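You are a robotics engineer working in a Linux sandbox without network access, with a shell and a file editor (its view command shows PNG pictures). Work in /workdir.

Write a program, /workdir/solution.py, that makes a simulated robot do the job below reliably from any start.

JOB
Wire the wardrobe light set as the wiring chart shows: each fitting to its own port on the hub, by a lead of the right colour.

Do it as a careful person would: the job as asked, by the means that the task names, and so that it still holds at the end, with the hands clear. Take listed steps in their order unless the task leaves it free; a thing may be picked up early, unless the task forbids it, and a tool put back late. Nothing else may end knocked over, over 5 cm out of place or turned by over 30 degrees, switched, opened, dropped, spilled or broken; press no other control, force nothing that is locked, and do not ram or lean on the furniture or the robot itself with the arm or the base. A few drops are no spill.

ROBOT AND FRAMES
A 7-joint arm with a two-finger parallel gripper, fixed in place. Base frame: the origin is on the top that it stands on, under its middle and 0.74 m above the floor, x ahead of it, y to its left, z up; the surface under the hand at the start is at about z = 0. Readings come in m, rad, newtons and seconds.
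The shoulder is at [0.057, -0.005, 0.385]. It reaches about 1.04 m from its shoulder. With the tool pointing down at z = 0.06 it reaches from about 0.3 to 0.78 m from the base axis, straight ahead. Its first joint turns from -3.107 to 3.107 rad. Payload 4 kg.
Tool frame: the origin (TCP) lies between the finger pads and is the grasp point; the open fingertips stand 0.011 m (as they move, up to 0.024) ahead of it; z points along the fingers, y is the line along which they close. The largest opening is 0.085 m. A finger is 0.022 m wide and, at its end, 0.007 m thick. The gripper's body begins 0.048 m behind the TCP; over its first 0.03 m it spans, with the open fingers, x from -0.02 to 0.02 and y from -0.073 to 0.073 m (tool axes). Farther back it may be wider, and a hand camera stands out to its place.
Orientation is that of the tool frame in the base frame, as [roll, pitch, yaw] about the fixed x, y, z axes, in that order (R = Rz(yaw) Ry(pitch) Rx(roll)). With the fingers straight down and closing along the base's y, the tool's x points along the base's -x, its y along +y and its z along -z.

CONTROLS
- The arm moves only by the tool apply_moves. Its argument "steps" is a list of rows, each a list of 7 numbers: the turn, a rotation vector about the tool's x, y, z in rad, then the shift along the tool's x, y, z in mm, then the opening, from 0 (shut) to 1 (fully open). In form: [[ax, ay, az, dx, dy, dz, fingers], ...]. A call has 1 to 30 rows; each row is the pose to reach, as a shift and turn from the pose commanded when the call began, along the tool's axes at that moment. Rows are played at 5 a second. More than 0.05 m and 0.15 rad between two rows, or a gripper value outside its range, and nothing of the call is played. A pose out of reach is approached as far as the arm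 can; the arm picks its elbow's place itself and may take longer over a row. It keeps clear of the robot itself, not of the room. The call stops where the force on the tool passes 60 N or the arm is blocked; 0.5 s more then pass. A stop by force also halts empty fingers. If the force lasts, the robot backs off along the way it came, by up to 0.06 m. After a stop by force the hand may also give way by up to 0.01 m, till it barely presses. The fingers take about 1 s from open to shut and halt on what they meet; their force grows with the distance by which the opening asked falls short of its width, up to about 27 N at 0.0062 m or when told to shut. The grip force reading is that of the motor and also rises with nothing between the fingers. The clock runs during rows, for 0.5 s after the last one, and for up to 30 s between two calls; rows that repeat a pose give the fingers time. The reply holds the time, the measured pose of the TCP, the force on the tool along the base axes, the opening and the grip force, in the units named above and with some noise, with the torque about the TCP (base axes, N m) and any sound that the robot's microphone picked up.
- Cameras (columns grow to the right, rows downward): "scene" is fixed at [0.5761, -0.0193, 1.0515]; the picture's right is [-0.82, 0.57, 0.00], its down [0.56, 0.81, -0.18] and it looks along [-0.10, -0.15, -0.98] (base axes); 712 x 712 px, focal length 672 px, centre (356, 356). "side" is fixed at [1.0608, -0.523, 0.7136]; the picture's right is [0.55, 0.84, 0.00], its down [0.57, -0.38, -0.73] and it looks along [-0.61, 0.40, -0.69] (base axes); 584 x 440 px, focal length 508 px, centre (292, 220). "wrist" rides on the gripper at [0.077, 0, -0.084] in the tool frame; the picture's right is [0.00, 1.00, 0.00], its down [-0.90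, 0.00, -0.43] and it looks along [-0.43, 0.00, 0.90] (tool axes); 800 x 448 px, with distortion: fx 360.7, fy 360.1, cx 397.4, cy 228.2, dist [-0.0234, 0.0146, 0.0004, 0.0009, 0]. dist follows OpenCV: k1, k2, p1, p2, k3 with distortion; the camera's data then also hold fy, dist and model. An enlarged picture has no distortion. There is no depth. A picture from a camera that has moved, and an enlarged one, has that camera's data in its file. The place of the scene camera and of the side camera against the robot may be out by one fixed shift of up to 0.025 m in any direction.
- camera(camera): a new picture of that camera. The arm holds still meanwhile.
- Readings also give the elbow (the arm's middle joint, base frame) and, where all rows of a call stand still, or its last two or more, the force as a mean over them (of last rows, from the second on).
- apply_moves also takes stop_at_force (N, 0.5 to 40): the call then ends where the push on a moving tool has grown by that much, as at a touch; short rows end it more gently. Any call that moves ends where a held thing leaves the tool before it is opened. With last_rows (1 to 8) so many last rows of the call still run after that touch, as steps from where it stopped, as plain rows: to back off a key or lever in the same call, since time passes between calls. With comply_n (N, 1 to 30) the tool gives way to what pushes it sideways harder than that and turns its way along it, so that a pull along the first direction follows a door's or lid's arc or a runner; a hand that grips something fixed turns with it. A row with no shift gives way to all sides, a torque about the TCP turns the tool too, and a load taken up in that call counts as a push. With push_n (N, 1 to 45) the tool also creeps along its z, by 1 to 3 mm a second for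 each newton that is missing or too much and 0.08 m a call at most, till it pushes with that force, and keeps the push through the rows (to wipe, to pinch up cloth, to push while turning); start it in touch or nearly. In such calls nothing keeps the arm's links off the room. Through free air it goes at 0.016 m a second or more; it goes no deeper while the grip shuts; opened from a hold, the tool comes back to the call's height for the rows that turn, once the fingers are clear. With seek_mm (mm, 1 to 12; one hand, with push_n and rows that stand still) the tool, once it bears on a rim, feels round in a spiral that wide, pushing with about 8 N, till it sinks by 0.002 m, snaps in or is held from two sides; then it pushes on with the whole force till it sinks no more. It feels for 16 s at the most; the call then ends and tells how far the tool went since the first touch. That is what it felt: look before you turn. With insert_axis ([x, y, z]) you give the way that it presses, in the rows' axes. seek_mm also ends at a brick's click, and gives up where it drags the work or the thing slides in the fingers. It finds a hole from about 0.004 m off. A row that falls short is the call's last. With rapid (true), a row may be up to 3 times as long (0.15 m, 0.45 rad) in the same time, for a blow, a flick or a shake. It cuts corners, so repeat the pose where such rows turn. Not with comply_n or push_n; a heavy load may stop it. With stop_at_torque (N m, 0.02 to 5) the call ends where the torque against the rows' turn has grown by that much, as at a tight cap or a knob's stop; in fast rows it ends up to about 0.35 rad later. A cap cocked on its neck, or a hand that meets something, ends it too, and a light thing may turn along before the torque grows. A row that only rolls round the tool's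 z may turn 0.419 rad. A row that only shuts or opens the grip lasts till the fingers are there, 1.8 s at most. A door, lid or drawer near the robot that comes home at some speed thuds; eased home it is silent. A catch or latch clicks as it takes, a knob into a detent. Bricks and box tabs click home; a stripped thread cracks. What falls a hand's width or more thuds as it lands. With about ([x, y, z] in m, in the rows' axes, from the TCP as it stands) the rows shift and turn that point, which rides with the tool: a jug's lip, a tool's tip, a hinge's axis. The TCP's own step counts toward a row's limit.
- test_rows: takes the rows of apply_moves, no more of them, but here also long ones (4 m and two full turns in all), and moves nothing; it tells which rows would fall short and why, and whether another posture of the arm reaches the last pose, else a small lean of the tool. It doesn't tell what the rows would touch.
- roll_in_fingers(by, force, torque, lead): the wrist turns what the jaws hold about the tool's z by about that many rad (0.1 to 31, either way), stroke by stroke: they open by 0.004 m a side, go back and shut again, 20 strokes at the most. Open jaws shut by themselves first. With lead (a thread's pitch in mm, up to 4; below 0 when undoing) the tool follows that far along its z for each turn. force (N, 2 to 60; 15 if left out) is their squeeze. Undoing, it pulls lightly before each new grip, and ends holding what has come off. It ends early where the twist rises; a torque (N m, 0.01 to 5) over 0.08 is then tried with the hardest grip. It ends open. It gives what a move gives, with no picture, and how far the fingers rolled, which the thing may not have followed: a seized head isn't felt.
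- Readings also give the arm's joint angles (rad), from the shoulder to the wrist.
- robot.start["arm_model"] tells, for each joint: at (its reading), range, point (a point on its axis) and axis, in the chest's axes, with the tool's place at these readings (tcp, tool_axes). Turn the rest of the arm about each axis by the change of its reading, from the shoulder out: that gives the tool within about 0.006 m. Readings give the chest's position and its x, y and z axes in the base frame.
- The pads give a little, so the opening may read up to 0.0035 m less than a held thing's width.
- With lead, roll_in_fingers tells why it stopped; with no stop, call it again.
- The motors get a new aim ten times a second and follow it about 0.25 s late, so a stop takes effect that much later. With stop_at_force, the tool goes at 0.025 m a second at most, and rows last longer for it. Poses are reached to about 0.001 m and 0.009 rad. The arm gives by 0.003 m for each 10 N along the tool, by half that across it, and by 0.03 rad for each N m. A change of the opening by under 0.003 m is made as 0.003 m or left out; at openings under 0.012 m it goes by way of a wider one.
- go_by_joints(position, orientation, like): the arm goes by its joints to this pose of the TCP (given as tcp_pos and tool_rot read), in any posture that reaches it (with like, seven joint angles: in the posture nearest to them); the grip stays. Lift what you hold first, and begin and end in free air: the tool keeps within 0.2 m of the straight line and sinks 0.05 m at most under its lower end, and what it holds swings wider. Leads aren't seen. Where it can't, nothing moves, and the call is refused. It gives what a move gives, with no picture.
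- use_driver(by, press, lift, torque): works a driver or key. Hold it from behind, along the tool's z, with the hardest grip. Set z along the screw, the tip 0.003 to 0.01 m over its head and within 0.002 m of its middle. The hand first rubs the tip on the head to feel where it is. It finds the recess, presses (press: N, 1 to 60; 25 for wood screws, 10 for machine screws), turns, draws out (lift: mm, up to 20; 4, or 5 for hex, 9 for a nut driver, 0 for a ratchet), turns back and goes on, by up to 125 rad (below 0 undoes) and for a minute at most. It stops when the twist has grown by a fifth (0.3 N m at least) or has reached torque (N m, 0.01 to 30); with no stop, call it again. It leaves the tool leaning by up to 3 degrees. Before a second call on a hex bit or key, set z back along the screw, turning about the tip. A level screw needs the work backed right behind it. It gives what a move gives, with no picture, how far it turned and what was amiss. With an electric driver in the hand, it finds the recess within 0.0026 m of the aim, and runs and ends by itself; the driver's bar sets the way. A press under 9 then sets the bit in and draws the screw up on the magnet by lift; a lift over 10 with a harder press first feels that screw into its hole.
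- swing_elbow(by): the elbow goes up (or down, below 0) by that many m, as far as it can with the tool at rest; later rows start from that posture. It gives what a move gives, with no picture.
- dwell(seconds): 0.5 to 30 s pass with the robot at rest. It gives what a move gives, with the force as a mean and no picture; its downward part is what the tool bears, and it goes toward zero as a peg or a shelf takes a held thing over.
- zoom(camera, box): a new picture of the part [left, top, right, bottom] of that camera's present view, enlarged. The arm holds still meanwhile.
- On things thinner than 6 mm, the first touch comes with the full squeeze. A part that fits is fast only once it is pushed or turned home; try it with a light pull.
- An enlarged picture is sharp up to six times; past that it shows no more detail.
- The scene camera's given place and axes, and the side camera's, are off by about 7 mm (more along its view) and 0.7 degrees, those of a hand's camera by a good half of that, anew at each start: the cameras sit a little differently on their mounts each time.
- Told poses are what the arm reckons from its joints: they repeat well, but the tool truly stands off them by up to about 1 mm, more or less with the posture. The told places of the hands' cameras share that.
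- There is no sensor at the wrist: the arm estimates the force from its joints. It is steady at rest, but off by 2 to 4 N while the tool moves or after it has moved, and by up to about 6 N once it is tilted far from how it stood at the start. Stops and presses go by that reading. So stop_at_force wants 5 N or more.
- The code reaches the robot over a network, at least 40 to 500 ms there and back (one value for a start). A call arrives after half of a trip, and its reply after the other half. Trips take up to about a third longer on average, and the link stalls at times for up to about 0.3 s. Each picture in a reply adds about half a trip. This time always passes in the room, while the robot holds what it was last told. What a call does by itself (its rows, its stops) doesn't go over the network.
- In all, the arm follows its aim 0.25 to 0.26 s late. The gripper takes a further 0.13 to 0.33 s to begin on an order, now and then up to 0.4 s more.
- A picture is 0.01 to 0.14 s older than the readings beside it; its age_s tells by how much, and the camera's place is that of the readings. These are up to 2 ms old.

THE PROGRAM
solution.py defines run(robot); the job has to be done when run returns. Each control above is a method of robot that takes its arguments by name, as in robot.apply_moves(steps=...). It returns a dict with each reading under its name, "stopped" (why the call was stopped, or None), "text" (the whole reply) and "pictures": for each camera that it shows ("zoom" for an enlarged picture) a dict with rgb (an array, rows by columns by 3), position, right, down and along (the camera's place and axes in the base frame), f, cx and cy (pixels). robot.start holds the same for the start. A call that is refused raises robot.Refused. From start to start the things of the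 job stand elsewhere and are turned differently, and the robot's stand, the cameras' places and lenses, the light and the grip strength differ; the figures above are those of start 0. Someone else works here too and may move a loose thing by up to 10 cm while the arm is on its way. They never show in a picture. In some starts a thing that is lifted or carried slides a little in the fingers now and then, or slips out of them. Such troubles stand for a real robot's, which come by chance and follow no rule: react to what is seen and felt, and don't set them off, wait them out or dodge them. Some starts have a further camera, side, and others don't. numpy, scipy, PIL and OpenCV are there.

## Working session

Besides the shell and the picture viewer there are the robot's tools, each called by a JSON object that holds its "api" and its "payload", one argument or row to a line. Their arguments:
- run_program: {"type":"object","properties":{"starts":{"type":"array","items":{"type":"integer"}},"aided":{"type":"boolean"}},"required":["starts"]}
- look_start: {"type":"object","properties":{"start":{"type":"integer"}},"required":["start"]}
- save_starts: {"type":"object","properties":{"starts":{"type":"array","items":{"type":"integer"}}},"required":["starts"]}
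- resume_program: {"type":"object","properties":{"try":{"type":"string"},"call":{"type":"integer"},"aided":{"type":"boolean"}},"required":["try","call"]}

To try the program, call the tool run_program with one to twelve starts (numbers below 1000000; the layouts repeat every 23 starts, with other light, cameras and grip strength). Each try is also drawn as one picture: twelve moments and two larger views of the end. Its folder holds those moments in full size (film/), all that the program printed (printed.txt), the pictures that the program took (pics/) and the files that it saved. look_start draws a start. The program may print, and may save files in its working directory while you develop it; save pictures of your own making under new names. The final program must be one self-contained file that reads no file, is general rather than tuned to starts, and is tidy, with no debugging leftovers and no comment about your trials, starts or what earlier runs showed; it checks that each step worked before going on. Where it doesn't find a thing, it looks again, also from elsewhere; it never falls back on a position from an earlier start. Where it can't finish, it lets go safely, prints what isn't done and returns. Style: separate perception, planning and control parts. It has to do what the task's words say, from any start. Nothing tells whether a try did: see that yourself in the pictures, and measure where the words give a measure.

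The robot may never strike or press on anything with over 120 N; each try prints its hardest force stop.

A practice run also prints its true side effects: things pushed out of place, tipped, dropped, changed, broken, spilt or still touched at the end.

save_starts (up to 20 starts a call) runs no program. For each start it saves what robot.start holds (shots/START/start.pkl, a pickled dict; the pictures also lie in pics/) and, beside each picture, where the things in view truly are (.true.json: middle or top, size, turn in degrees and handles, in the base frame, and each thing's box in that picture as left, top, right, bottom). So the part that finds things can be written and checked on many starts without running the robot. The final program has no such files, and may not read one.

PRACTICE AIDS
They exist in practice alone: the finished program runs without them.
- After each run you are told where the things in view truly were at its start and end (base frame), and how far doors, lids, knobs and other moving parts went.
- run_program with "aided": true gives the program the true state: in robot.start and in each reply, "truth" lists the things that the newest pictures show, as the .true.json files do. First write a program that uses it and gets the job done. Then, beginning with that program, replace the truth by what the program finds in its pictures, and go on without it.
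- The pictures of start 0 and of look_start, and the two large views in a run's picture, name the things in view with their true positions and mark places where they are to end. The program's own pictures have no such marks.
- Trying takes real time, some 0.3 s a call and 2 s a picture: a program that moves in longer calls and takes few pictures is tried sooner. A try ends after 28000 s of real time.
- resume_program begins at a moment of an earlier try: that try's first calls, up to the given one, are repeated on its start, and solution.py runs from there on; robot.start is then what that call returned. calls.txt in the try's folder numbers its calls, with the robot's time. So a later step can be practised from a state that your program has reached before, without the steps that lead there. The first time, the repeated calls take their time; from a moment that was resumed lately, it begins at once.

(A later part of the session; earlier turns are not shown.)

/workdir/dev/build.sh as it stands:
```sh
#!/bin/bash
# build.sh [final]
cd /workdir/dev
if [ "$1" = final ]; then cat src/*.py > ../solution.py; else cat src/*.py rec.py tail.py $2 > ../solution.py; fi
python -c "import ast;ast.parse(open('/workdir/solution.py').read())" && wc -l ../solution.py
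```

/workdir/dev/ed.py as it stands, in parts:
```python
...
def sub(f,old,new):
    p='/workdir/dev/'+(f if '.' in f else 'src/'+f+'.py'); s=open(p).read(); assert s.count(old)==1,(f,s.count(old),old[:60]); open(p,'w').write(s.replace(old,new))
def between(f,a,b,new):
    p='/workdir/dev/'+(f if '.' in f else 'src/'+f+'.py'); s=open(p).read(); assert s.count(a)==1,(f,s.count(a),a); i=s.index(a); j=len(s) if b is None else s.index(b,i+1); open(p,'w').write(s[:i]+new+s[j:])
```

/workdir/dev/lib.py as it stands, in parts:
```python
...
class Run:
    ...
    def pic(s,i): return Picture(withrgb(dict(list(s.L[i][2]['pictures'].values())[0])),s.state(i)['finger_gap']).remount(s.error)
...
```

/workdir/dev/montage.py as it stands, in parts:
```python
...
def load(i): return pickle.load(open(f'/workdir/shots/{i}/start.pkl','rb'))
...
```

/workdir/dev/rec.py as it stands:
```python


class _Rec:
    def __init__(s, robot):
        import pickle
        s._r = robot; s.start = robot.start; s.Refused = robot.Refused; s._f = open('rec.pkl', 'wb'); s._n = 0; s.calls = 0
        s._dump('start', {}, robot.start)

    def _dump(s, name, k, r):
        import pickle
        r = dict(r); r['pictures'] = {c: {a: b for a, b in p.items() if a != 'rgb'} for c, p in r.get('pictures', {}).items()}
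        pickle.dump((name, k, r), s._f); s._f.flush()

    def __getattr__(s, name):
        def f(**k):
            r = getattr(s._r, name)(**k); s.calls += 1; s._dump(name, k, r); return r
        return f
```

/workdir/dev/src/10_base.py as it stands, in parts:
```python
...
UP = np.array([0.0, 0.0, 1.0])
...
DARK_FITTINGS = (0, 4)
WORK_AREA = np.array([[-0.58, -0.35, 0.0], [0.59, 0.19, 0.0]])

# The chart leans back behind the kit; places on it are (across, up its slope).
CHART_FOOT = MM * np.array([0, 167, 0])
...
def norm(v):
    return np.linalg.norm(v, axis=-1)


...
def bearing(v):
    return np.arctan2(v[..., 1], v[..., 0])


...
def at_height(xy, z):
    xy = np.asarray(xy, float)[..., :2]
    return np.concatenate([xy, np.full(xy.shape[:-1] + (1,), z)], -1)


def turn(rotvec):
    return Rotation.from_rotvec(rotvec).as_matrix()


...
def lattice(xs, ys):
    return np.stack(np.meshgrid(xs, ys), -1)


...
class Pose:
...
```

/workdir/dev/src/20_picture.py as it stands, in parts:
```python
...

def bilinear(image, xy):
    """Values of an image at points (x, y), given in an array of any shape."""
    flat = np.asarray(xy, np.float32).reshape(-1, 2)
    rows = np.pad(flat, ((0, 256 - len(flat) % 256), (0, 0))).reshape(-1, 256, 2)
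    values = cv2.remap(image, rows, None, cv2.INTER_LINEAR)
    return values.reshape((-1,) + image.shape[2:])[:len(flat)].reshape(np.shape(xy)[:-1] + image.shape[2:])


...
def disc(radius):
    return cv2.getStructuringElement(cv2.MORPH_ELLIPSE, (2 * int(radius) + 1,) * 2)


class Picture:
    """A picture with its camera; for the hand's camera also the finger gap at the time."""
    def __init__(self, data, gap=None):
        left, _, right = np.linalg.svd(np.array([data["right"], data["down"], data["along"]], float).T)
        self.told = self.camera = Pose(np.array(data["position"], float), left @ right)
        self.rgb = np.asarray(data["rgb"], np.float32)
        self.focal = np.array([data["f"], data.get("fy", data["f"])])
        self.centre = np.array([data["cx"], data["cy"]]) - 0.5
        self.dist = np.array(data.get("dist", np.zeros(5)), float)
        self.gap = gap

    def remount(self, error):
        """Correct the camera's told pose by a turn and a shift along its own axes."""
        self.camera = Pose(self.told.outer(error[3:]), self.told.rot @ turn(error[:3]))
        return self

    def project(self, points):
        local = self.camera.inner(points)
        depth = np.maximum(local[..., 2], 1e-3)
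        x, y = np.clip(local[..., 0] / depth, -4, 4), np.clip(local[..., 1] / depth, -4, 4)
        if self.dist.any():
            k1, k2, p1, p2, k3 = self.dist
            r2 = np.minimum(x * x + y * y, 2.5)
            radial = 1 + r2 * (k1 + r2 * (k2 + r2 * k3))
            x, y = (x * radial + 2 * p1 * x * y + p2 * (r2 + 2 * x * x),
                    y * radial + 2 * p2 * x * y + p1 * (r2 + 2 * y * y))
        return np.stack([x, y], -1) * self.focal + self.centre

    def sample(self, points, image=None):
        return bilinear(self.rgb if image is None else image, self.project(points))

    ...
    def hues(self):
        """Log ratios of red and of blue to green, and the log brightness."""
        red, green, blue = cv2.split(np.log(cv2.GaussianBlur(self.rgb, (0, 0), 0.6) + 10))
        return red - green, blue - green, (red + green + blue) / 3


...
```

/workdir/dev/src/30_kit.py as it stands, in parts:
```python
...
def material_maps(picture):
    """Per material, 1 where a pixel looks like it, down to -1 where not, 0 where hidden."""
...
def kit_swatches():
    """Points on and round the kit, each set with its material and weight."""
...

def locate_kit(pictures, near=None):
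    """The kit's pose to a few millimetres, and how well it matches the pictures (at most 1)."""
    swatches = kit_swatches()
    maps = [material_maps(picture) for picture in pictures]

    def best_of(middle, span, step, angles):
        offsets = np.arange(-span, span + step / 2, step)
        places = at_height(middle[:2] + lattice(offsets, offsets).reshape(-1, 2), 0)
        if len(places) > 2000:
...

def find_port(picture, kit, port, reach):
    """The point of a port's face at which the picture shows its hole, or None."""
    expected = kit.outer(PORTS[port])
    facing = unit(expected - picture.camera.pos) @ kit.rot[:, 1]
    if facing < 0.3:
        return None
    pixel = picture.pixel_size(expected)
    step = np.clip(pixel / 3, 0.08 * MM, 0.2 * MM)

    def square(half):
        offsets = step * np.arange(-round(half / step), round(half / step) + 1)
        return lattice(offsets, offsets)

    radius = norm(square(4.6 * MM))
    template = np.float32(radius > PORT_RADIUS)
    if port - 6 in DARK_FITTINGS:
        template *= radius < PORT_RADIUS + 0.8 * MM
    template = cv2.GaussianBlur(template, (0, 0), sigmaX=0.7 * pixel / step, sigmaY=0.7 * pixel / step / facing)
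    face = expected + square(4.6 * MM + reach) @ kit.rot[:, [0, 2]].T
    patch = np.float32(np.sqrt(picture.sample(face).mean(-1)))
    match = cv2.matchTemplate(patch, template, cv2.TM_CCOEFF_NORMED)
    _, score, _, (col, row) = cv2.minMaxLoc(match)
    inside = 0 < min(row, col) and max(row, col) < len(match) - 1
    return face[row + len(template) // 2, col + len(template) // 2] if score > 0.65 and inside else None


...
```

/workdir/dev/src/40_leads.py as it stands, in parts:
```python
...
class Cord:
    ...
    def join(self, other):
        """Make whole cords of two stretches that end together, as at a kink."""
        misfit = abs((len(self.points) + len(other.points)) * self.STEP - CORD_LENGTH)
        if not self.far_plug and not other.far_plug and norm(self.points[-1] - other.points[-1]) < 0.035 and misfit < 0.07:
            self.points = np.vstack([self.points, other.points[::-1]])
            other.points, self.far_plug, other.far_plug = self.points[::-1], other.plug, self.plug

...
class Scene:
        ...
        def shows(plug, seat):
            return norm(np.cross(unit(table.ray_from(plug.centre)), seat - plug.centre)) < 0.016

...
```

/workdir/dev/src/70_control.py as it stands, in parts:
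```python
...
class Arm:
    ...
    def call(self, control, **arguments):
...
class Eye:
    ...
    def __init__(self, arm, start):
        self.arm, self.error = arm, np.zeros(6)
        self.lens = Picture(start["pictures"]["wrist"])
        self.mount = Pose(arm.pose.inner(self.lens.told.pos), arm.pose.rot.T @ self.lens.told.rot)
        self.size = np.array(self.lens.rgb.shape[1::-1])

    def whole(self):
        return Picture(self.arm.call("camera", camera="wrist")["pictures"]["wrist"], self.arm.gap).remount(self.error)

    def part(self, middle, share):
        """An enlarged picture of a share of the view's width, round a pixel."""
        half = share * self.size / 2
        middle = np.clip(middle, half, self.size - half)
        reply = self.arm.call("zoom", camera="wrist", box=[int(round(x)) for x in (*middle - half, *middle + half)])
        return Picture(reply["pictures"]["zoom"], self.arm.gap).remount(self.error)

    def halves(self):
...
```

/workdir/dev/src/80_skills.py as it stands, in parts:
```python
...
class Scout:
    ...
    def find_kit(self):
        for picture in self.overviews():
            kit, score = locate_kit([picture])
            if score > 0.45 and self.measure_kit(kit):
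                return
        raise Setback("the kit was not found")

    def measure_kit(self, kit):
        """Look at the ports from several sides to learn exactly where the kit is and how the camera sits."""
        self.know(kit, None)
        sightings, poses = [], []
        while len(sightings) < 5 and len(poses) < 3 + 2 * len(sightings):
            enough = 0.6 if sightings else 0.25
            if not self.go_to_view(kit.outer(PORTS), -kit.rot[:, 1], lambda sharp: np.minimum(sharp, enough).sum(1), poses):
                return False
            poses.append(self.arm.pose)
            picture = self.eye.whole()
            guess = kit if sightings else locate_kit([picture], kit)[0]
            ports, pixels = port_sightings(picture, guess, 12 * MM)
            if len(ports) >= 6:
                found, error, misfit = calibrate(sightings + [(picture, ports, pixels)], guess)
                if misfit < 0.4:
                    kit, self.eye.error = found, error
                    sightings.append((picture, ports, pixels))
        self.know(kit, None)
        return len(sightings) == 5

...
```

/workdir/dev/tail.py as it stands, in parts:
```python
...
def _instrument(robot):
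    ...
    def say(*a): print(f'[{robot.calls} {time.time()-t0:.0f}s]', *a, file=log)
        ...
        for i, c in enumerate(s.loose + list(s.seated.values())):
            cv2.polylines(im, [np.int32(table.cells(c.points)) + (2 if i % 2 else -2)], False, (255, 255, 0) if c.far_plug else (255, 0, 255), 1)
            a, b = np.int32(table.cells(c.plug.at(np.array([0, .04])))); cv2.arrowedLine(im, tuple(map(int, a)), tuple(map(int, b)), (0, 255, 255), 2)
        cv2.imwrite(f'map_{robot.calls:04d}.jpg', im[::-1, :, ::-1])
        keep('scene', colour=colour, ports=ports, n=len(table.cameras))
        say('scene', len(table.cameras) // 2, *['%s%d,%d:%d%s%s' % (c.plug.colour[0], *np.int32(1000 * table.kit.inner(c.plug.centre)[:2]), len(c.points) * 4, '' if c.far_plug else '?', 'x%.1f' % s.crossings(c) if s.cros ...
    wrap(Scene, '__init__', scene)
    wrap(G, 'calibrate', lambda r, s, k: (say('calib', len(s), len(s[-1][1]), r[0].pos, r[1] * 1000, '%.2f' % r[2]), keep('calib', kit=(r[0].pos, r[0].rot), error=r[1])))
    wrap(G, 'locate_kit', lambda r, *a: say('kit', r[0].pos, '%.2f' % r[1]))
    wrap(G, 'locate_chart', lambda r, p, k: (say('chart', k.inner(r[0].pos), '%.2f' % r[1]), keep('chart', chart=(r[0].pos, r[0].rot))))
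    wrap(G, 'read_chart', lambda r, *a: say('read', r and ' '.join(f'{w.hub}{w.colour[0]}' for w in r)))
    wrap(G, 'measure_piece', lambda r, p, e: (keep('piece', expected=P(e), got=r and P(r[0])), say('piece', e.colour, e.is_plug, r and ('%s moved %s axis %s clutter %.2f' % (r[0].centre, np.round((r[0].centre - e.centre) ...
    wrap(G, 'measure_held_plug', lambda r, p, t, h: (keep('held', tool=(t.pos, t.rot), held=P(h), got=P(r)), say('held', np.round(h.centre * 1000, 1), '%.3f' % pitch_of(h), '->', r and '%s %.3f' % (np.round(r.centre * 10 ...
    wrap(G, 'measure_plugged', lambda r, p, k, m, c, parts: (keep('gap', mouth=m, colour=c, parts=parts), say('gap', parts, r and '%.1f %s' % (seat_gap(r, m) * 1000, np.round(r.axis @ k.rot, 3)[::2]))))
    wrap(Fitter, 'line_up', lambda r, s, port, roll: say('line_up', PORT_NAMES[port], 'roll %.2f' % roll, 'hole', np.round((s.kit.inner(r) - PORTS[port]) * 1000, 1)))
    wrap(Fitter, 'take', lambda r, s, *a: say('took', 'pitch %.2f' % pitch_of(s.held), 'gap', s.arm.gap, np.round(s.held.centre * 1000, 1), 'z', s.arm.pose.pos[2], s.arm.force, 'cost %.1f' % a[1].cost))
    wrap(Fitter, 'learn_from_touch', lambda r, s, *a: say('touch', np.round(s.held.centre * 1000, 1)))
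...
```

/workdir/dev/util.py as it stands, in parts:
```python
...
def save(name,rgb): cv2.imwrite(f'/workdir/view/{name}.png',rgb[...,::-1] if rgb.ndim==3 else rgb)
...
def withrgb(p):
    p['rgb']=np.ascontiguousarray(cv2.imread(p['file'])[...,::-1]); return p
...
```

```bash
cd /workdir/dev; cat > t_cast2.py <<'E'
from lib import *
for name in ('015_start14','016_start20','016_start33'):
    R=Run(name); out=[]
    for j in range(len(R.L)):
        for c,d in R.L[j][2]['pictures'].items():
            if c in('wrist','zoom','scene'):
                try: q=Picture(withrgb(dict(d)))
                except Exception as e: continue
                r,b,l=q.hues();m=(r<-.04)&(r+b<-.09)&(l>3.9)
                if m.mean()>.3: out.append('%s%d:%.0f,%.0f,%.0f'%(c[0],j,100*np.median(r[m]),100*np.median(b[m]),np.exp(np.median(l[m]))))
    print(name,' '.join(out[:45]))
s=load(1037); q=Picture(s['pictures']['scene']); r,b,l=q.hues()
print(np.median(q.rgb[500:560,300:360],(0,1)),np.median(r[500:560,300:360]),np.median(b[500:560,300:360]), q.rgb.max((0,1)), np.percentile(q.rgb,99.5,(0,1)))
ims=[cv2.resize(np.uint8(load(i)['pictures']['wrist']['rgb']),(660,370)) for i in (1042,1046,1004)]
save('m',np.hstack(ims))
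E
python t_cast2.py 2>&1 | grep -v Warn
```

```text
015_start14 s0:-19,-6,125 w0:-24,-4,154 s3:-19,-6,129 w5:-23,-4,152 w7:-25,-4,141 w10:-23,-4,154 w12:-23,-4,164 w14:-24,-4,141 z18:-25,-4,129 z19:-23,-3,139 z21:-25,-4,141 z22:-24,-4,133 z24:-24,-4,142 z25:-24,-4,140 z27:-24,-4,136 z28:-24,-4,141 z30:-24,-4,114 z34:-26,-4,109 z36:-26,-4,116 z46:-23,-4,123 z50:-22,-5,128 z56:-24,-5,97 z58:-24,-4,144 z59:-23,-4,139 z61:-25,-4,129 z62:-24,-4,140 z64:-24,-4,132 z67:-24,-4,140 z68:-24,-4,140 z71:-23,-4,133 z73:-23,-4,134 z94:-25,-4,140 z95:-23,-3,148 z97:-25,-4,126 z98:-25,-4,127 z100:-24,-4,154 z101:-24,-4,134 z103:-24,-4,136 z104:-24,-4,131 z106:-24,-4,117 z111:-24,-4,135 z113:-24,-4,121 z123:-23,-4,116 z129:-23,-5,117 z136:-25,-5,91
016_start20 s0:-9,-14,137 w0:-10,-12,160 s3:-9,-14,139 w6:-10,-12,173 w8:-10,-12,195 w11:-11,-12,182 w13:-10,-12,180 w15:-11,-12,179 z19:-12,-13,154 z20:-10,-12,153 z22:-12,-13,146 z23:-11,-13,148 z25:-11,-13,150 z26:-11,-13,166 z29:-10,-12,167 z30:-11,-12,149 z33:-10,-12,150 z34:-11,-13,140 z36:-10,-12,150 z38:-11,-12,154 z52:-12,-13,140 z53:-10,-12,153 z55:-12,-13,141 z56:-11,-13,156 z58:-11,-13,156 z59:-11,-13,159 z62:-10,-12,150 z63:-11,-12,140 z65:-10,-12,151 z66:-11,-13,138 z69:-12,-12,128 z71:-12,-13,151 z78:-10,-13,146 z84:-9,-14,134 z92:-11,-16,100 z94:-11,-12,144 z95:-10,-12,169 z97:-10,-12,159 z99:-11,-12,145 z140:-12,-13,146 z141:-10,-12,161 z143:-12,-13,138 z144:-11,-13,153 z146:-11,-13,149 z147:-11,-13,165
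016_start33 s0:-20,-7,136 w0:-11,-12,141 s3:-20,-7,136 w5:-12,-12,146 w7:-12,-12,147 w9:-11,-11,162 w11:-11,-11,160 w13:-12,-12,159 w16:-12,-11,153 z18:-13,-12,134 z19:-11,-12,143 z22:-11,-12,146 z23:-13,-13,109 z26:-14,-13,115 z29:-12,-12,134 z30:-11,-12,140 z32:-11,-12,117 z34:-11,-12,116 z47:-13,-13,120 z48:-11,-12,132 z51:-11,-12,130 z52:-13,-13,112 z55:-14,-13,111 z58:-12,-12,130 z59:-11,-12,146 z63:-12,-12,114 z65:-13,-12,124 z75:-11,-13,134 z81:-11,-13,116 z88:-12,-14,108 z90:-13,-12,132 z91:-11,-12,121 z94:-13,-13,113 z96:-13,-13,110 z121:-13,-13,123 z122:-11,-12,141 z125:-11,-12,135 z126:-12,-13,121 z128:-12,-12,133 z129:-13,-13,115 z131:-11,-12,143 z132:-11,-12,134 z135:-13,-12,124 z137:-13,-12,118 z147:-10,-12,126
[147. 121.  91.] 0.1807859 -0.26353312 [255. 241. 222.] [255. 215. 182.]
```

View /workdir/view/m.png

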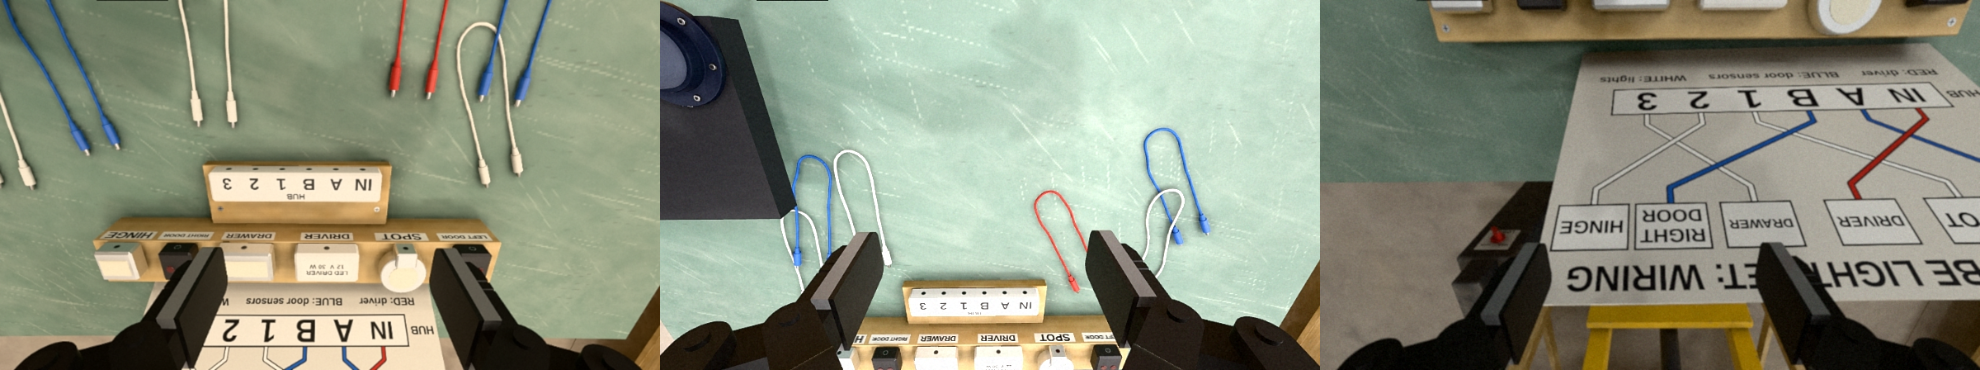

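```bash
cd /workdir/dev; cp -r src src_v3; cat ed.py; cat > e9.py <<'E'
from ed import *
sub('10_base.py','''WORK_AREA = np.array([[-0.58, -0.35, 0.0], [0.59, 0.19, 0.0]])
''','''WORK_AREA = np.array([[-0.58, -0.35, 0.0], [0.59, 0.19, 0.0]])
TABLE_COLOUR = np.array([0.856, 1.0, 0.903])
''')
sub('20_picture.py','''        self.rgb = np.asarray(data["rgb"], np.float32)
''','''        self.raw = self.rgb = np.asarray(data["rgb"], np.float32)
''')
sub('20_picture.py','''    def project(self, points):''','''    def balance(self, table_colour):
        """Take out the camera's colour cast, given the colour in which it shows the table."""
        gains = TABLE_COLOUR / table_colour
        rgb = self.raw * np.float32(gains / gains[1])
        self.rgb = np.where(self.raw > 250, rgb.max(-1, keepdims=True), rgb)
        return self

    def common_colours(self, count):
        """The colours, as the camera shows them, of the picture's most widespread hues."""
        pixels = self.raw[::4, ::4].reshape(-1, 3)
        pixels = pixels[pixels.min(1) > 40]
        for _ in range(count):
            if len(pixels):
                hues = np.log(pixels / pixels[:, 1:2])
                cells, shares = np.unique(np.round(hues / 0.03), axis=0, return_counts=True)
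                alike = norm(hues - 0.03 * cells[shares.argmax()]) < 0.06
                yield np.median(pixels[alike], 0)
                pixels = pixels[~alike]

    def project(self, points):''')
between('30_kit.py','def locate_kit(','def find_port(','''def match_kit(picture, near):
    """The kit's pose that best matches the materials in a picture, and how well it does (at most 1)."""
    swatches, maps = kit_swatches(), material_maps(picture)

    def shows_near(places, material, radius):
        return picture.sample(places, cv2.dilate(maps[material], disc(radius * picture.focal[0]))) > 0.3

    def best_of(middle, span, step, angles):
        offsets = np.arange(-span, span + step / 2, step)
        places = at_height(middle[:2] + lattice(offsets, offsets).reshape(-1, 2), 0)
        if len(places) > 2000:
            likely = shows_near(places + 0.046 * UP, "white", 0.03) & shows_near(places + 0.018 * UP, "wood", 0.07)
            places = places[likely] if likely.any() else places[:1]
        scores = np.zeros((len(angles), len(places)))
        for row, angle in zip(scores, angles):
            for material, weight, points in swatches:
                row += weight * picture.sample(places[:, None] + points @ turn(angle * UP).T, maps[material]).mean(1)
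        i, j = np.unravel_index(scores.argmax(), scores.shape)
        return places[j], angles[i], scores[i, j] / sum(weight for _, weight, _ in swatches)

    if near is None:
        place, angle, _ = best_of(np.array([0.2, 0.0]), 0.85, 0.014, np.arange(0, 2 * np.pi, 0.1))
    else:
        place, angle, _ = best_of(near.pos, 0.07, 0.007, bearing(near.rot[:, 0]) + np.linspace(-0.12, 0.12, 7))
    place, angle, score = best_of(place, 0.016, 0.002, angle + np.linspace(-0.07, 0.07, 15))
    return Pose(place, turn(angle * UP)), score


def locate_kit(picture, near=None):
    """The kit's pose to a few millimetres, how well it matches, and the colour in which the table shows."""
    return max(((*match_kit(picture.balance(colour), near), colour)
                for colour in (*picture.common_colours(4), TABLE_COLOUR)), key=itemgetter(1))


''')
sub('70_control.py','''        self.arm, self.error = arm, np.zeros(6)
''','''        self.arm, self.error, self.table_colour = arm, np.zeros(6), TABLE_COLOUR
''')
sub('70_control.py','''    def whole(self):
        return Picture(self.arm.call("camera", camera="wrist")["pictures"]["wrist"], self.arm.gap).remount(self.error)
''','''    def corrected(self, data):
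        return Picture(data, self.arm.gap).remount(self.error).balance(self.table_colour)

    def whole(self):
        return self.corrected(self.arm.call("camera", camera="wrist")["pictures"]["wrist"])
''')
sub('70_control.py','''        return Picture(reply["pictures"]["zoom"], self.arm.gap).remount(self.error)
''','''        return self.corrected(reply["pictures"]["zoom"])
''')
sub('80_skills.py','''            kit, score = locate_kit([picture])
''','''            kit, score, _ = locate_kit(picture)
''')
sub('80_skills.py','''            guess = kit if sightings else locate_kit([picture], kit)[0]
''','''            guess, _, table_colour = (kit, 1, self.eye.table_colour) if sightings else locate_kit(picture, kit)
''')
sub('80_skills.py','''                    kit, self.eye.error = found, error
''','''                    kit, self.eye.error, self.eye.table_colour = found, error, table_colour
''')
E
python e9.py; sed -n '/^def find_port/,+3p' src/30_kit.py; cat > t_kit2.py <<'E'
from lib import *
for i in (1037,1009,1020,1027,1032,1036,1006,1030):
    s=load(i);t=time.time();p=Picture(s['pictures']['scene']);k,sc,c=locate_kit(p);t=time.time()-t
    print(i,i%23,k.pos[:2],'%.0f %.2f %.1fs'%(np.degrees(np.arctan2(k.rot[1,1],k.rot[0,1])),sc,t),c/c[1])
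import os
for name in sorted(n for n in os.listdir('/workdir/runs') if n[:3] in('015','016')):
    R=Run(name); j=[j for j in range(1,len(R.L)) if 'wrist' in R.L[j][2]['pictures']][0]; o=name
    for g in ([1,1,1],[1.42,1,.83],[.72,1,1.2]):
        p=R.pic(j); p.raw=np.float32(np.minimum(p.raw*g,255))
        cs=[*p.common_colours(4),TABLE_COLOUR]; r=[match_kit(p.balance(c),R.kit) for c in cs]; b=int(np.argmax([x[1] for x in r]))
        o+=' | %s %s %.0fmm'%(' '.join('%.2f'%x[1] for x in r),np.round((cs[b]/cs[b][1]/g)[::2],2),1000*norm(r[b][0].pos-R.kit.pos))
    print(o)
E
python t_kit2.py
```

```text
import re
def sub(f,old,new):
    p='/workdir/dev/'+(f if '.' in f else 'src/'+f+'.py'); s=open(p).read(); assert s.count(old)==1,(f,s.count(old),old[:60]); open(p,'w').write(s.replace(old,new))
def between(f,a,b,new):
    p='/workdir/dev/'+(f if '.' in f else 'src/'+f+'.py'); s=open(p).read(); assert s.count(a)==1,(f,s.count(a),a); i=s.index(a); j=len(s) if b is None else s.index(b,i+1); open(p,'w').write(s[:i]+new+s[j:])
def find_port(picture, kit, port, reach):
    """The point of a port's face at which the picture shows its hole, or None."""
    expected = kit.outer(PORTS[port])
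    facing = unit(expected - picture.camera.pos) @ kit.rot[:, 1]Traceback (most recent call last):
  File "/workdir/dev/e9.py", line 2, in <module>
    sub('10_base.py','''WORK_AREA = np.array([[-0.58, -0.35, 0.0], [0.59, 0.19, 0.0]])
    ~~~^^^^^^^^^^^^^^^^^^^^^^^^^^^^^^^^^^^^^^^^^^^^^^^^^^^^^^^^^^^^^^^^^^^^^^^^^^^^^^^
    ''','''WORK_AREA = np.array([[-0.58, -0.35, 0.0], [0.59, 0.19, 0.0]])
    ^^^^^^^^^^^^^^^^^^^^^^^^^^^^^^^^^^^^^^^^^^^^^^^^^^^^^^^^^^^^^^^^^^^^^
    TABLE_COLOUR = np.array([0.856, 1.0, 0.903])
    ^^^^^^^^^^^^^^^^^^^^^^^^^^^^^^^^^^^^^^^^^^^^
    ''')
    ^^^^
  File "/workdir/dev/ed.py", line 3, in sub
    p='/workdir/dev/'+(f if '.' in f else 'src/'+f+'.py'); s=open(p).read(); assert s.count(old)==1,(f,s.count(old),old[:60]); open(p,'w').write(s.replace(old,new))
                                                             ~~~~^^^
FileNotFoundError: [Errno 2] No such file or directory: '/workdir/dev/10_base.py'
Traceback (most recent call last):
  File "/workdir/dev/t_kit2.py", line 3, in <module>
    s=load(i);t=time.time();p=Picture(s['pictures']['scene']);k,sc,c=locate_kit(p);t=time.time()-t
                                                                     ~~~~~~~~~~^^^
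  File "<string>", line 285, in locate_kit
TypeError: 'Picture' object is not iterable
```

```bash
cd /workdir/dev; diff -rq src src_v3; sed -i -E "s/^(sub|between)\('([0-9]+_[a-z]+)\.py'/\1('\2'/" e9.py; python e9.py && python t_kit2.py
```

```text
1037 2 [0.506 0.24 ] -91 0.98 4.2s [1.232 1.    0.826]
1009 20 [0.456 0.138] 135 0.98 3.3s [0.766 1.    0.964]
1020 8 [ 0.314 -0.11 ] -43 0.70 3.0s [0.868 1.    0.912]
1027 15 [0.32  0.114] -1 0.69 4.5s [0.856 1.    0.903]
1032 20 [0.434 0.106] 134 0.72 4.4s [0.856 1.    0.903]
1036 1 [0.47 0.2 ] 134 0.97 3.1s [0.789 1.    0.941]
1006 17 [0.316 0.422] -2 0.88 1.5s [0.848 1.    0.945]
1030 18 [ 0.468 -0.306] -92 0.92 4.1s [0.913 1.    0.855]
015_start10 | 0.62 -0.04 0.02 -0.02 0.62 [0.86 0.9 ] 7mm | 0.57 0.38 0.47 0.58 0.23 [0.84 0.87] 7mm | 0.62 -0.04 0.02 0.01 -0.08 [0.88 0.88] 4mm
015_start11 | 0.77 0.47 0.27 0.28 0.76 [0.85 0.93] 3mm | 0.59 0.61 0.46 0.45 0.58 [0.7 1. ] 3mm | 0.78 -0.13 -0.25 -0.37 -0.39 [0.85 0.93] 3mm
015_start14 | 0.71 -0.03 0.01 -0.05 0.46 [0.77 0.96] 5mm | 0.68 0.64 0.43 0.60 0.52 [0.77 0.96] 5mm | 0.71 -0.02 -0.03 0.01 -0.11 [0.77 0.96] 5mm
015_start15 | 0.77 0.33 0.22 0.56 0.77 [0.86 0.9 ] 0mm | 0.66 0.61 0.62 0.51 0.39 [0.89 0.9 ] 10mm | 0.75 -0.33 -0.17 -0.37 -0.48 [0.89 0.9 ] 0mm
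015_start16 | 0.82 -0.24 -0.38 -0.15 0.81 [0.82 0.92] 7mm | 0.82 0.41 0.84 -0.23 0.54 [0.79 0.98] 7mm | 0.82 -0.24 -0.38 -0.22 -0.52 [0.82 0.92] 7mm
015_start17 | 0.83 -0.17 -0.30 -0.08 0.85 [0.86 0.9 ] 5mm | 0.82 0.44 0.80 0.55 0.25 [0.86 0.86] 5mm | 0.83 -0.17 -0.29 -0.03 -0.39 [0.87 0.87] 5mm
015_start2 | 0.87 -0.14 -0.31 0.04 0.88 [0.86 0.9 ] 7mm | 0.79 0.44 0.81 0.81 0.42 [0.85 0.87] 7mm | 0.88 -0.24 -0.34 -0.27 -0.46 [0.89 0.89] 7mm
015_start4 | 0.87 -0.36 -0.40 -0.31 0.87 [0.86 0.9 ] 3mm | 0.87 0.47 0.84 0.52 0.28 [0.85 0.87] 4mm | 0.87 -0.36 -0.40 -0.31 -0.53 [0.86 0.88] 4mm
015_start6 | 0.86 -0.28 -0.41 -0.25 0.85 [0.82 0.91] 3mm | 0.85 0.48 0.58 0.85 0.48 [0.82 0.91] 2mm | 0.86 -0.26 -0.40 -0.26 -0.49 [0.82 0.91] 3mm
015_start7 | 0.83 0.44 0.13 -0.00 0.83 [0.86 0.9 ] 3mm | 0.75 0.51 0.44 0.80 0.46 [0.84 0.95] 3mm | 0.83 -0.26 -0.06 -0.36 -0.46 [0.86 0.9 ] 3mm
015_start8 | 0.89 -0.40 -0.23 -0.29 0.88 [0.85 0.92] 4mm | 0.87 0.49 0.58 0.53 0.50 [0.85 0.92] 6mm | 0.89 -0.39 -0.17 -0.33 -0.44 [0.85 0.92] 4mm
015_start9 | 0.71 0.03 -0.06 -0.10 0.71 [0.86 0.9 ] 3mm | 0.71 0.51 0.37 0.70 0.20 [0.86 0.9 ] 3mm | 0.71 0.01 -0.05 -0.09 -0.16 [0.86 0.9 ] 3mm
016_start12 | 0.70 0.23 -0.02 0.11 0.70 [0.86 0.9 ] 7mm | 0.66 0.41 0.57 0.61 0.32 [0.88 0.88] 4mm | 0.70 0.12 0.11 0.01 -0.00 [0.89 0.89] 7mm
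016_start13 | 0.92 -0.27 -0.36 0.91 0.88 [0.82 0.93] 3mm | 0.83 0.47 0.79 0.87 0.65 [0.78 0.97] 4mm | 0.92 -0.37 -0.26 -0.24 -0.50 [0.82 0.92] 3mm
016_start18 | 0.93 0.45 0.31 0.72 0.93 [0.88 0.9 ] 4mm | 0.77 0.49 0.76 0.78 0.54 [0.71 0.98] 3mm | 0.93 -0.24 -0.33 -0.11 -0.42 [0.88 0.9 ] 4mm
016_start19 | 0.82 0.34 0.49 0.23 0.82 [0.88 0.9 ] 3mm | 0.68 0.48 0.50 0.68 0.44 [0.88 0.9 ] 3mm | 0.82 -0.35 -0.25 -0.15 -0.47 [0.88 0.9 ] 3mm
016_start20 | 0.73 0.45 0.61 0.41 0.73 [0.9  0.88] 4mm | 0.56 0.59 0.46 0.57 0.46 [0.7  0.98] 4mm | 0.67 0.09 -0.01 -0.04 -0.09 [0.9  0.88] 6mm
016_start21 | 0.69 0.43 0.33 0.15 0.68 [0.84 0.93] 2mm | 0.58 0.45 0.58 0.41 0.57 [0.84 0.93] 9mm | 0.69 -0.03 -0.14 -0.27 -0.34 [0.84 0.93] 2mm
016_start22 | 0.76 0.51 0.32 0.42 0.77 [0.86 0.9 ] 6mm | 0.58 0.48 0.46 0.62 0.48 [0.7  0.98] 8mm | 0.72 -0.10 -0.02 -0.25 -0.28 [0.9  0.87] 8mm
016_start23 | 0.94 0.27 0.08 -0.22 0.94 [0.88 0.9 ] 4mm | 0.81 0.47 0.79 0.86 0.51 [0.83 0.94] 6mm | 0.94 -0.29 -0.39 -0.22 -0.46 [0.88 0.9 ] 4mm
016_start25 | 0.93 0.35 0.18 -0.21 0.93 [0.86 0.9 ] 2mm | 0.80 0.87 0.46 0.79 0.36 [0.84 0.92] 4mm | 0.93 -0.28 -0.37 -0.13 -0.44 [0.89 0.87] 0mm
016_start29 | 0.73 -0.17 0.71 -0.28 0.70 [0.85 0.94] 7mm | 0.67 0.69 0.53 0.49 0.51 [0.81 0.91] 2mm | 0.73 -0.18 -0.15 0.09 -0.26 [0.85 0.94] 7mm
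016_start33 | 0.64 0.26 0.37 0.31 0.64 [0.86 0.9 ] 4mm | 0.61 0.44 0.56 0.60 0.23 [0.88 0.88] 4mm | 0.64 -0.10 -0.09 -0.02 -0.13 [0.88 0.88] 4mm
016_start38 | 0.78 0.44 0.29 0.15 0.77 [0.9  0.89] 7mm | 0.67 0.49 0.43 0.70 0.36 [0.82 0.94] 2mm | 0.78 -0.08 -0.25 -0.37 -0.39 [0.9  0.89] 7mm
```

```bash
cd /workdir/dev; python - <<'E'
from ed import *
sub('20_picture','pixels = pixels[pixels.min(1) > 40]','pixels = pixels[(pixels.min(1) > 40) & (pixels.max(1) < CLIPPED)]')
sub('20_picture','self.raw > 250','self.raw > CLIPPED')
sub('20_picture','''def bilinear(image, xy):''','''CLIPPED = 250


def bilinear(image, xy):''')
E
python t_kit2.py | cut -d'|' -f1,3
```

```text
1037 2 [0.502 0.244] -88 0.96 3.9s [1.225 1.    0.75 ]
1009 20 [0.456 0.138] 135 0.98 3.0s [0.766 1.    0.964]
1020 8 [ 0.314 -0.11 ] -43 0.70 3.0s [0.868 1.    0.912]
1027 15 [0.32  0.114] -1 0.69 4.1s [0.856 1.    0.903]
1032 20 [0.434 0.106] 134 0.72 4.0s [0.856 1.    0.903]
1036 1 [0.47 0.2 ] 134 0.97 3.0s [0.789 1.    0.941]
1006 17 [0.316 0.422] -2 0.88 1.4s [0.848 1.    0.945]
1030 18 [ 0.468 -0.306] -92 0.92 3.8s [0.913 1.    0.855]
015_start10 | 0.57 0.38 0.58 0.44 0.23 [0.84 0.86] 7mm 
015_start11 | 0.59 0.46 0.45 0.44 0.58 [0.85 0.92] 3mm 
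015_start14 | 0.68 0.43 0.39 0.21 0.52 [0.78 0.96] 5mm 
015_start15 | 0.66 0.48 0.47 0.65 0.39 [0.89 0.9 ] 10mm 
015_start16 | 0.82 0.41 -0.23 0.54 0.54 [0.82 0.92] 6mm 
015_start17 | 0.82 0.44 0.51 -0.22 0.25 [0.86 0.86] 5mm 
015_start2 | 0.80 0.44 0.79 0.50 0.42 [0.88 0.89] 6mm 
015_start4 | 0.87 0.46 0.56 0.86 0.28 [0.85 0.87] 4mm 
015_start6 | 0.86 0.49 0.68 -0.17 0.48 [0.82 0.92] 2mm 
015_start7 | 0.75 0.53 0.44 0.46 0.46 [0.86 0.9 ] 3mm 
015_start8 | 0.87 0.49 0.54 -0.11 0.50 [0.85 0.92] 6mm 
015_start9 | 0.71 0.51 0.36 0.67 0.20 [0.86 0.9 ] 3mm 
016_start12 | 0.65 0.39 0.39 0.06 0.32 [0.89 0.89] 7mm 
016_start13 | 0.84 0.46 -0.03 -0.08 0.65 [0.82 0.93] 4mm 
016_start18 | 0.77 0.49 0.15 0.15 0.54 [0.89 0.9 ] 3mm 
016_start19 | 0.68 0.48 0.48 0.49 0.44 [0.88 0.9 ] 3mm 
016_start20 | 0.56 0.45 0.23 0.45 0.46 [0.9  0.88] 6mm 
016_start21 | 0.58 0.45 0.25 0.41 0.57 [0.84 0.93] 9mm 
016_start22 | 0.58 0.47 0.46 0.62 0.48 [0.84 0.84] 7mm 
016_start23 | 0.82 0.47 0.02 -0.00 0.51 [0.88 0.89] 6mm 
016_start25 | 0.81 0.46 0.01 0.51 0.36 [0.89 0.87] 4mm 
016_start29 | 0.68 0.69 0.55 0.39 0.51 [0.82 0.91] 2mm 
016_start33 | 0.61 0.43 0.60 0.49 0.23 [0.87 0.88] 4mm 
016_start38 | 0.67 0.50 0.42 0.44 0.36 [0.9 0.9] 3mm 
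```

```bash
cd /workdir/dev; python - <<'E'
from ed import *
sub('80_skills','score > 0.45 and','score > 0.5 and')
sub('tail.py',"say('kit', r[0].pos, '%.2f' % r[1])","say('kit', r[0].pos, '%.2f' % r[1], r[2] / r[2][1])")
E
./build.sh
```

```text
2270 ../solution.py
```

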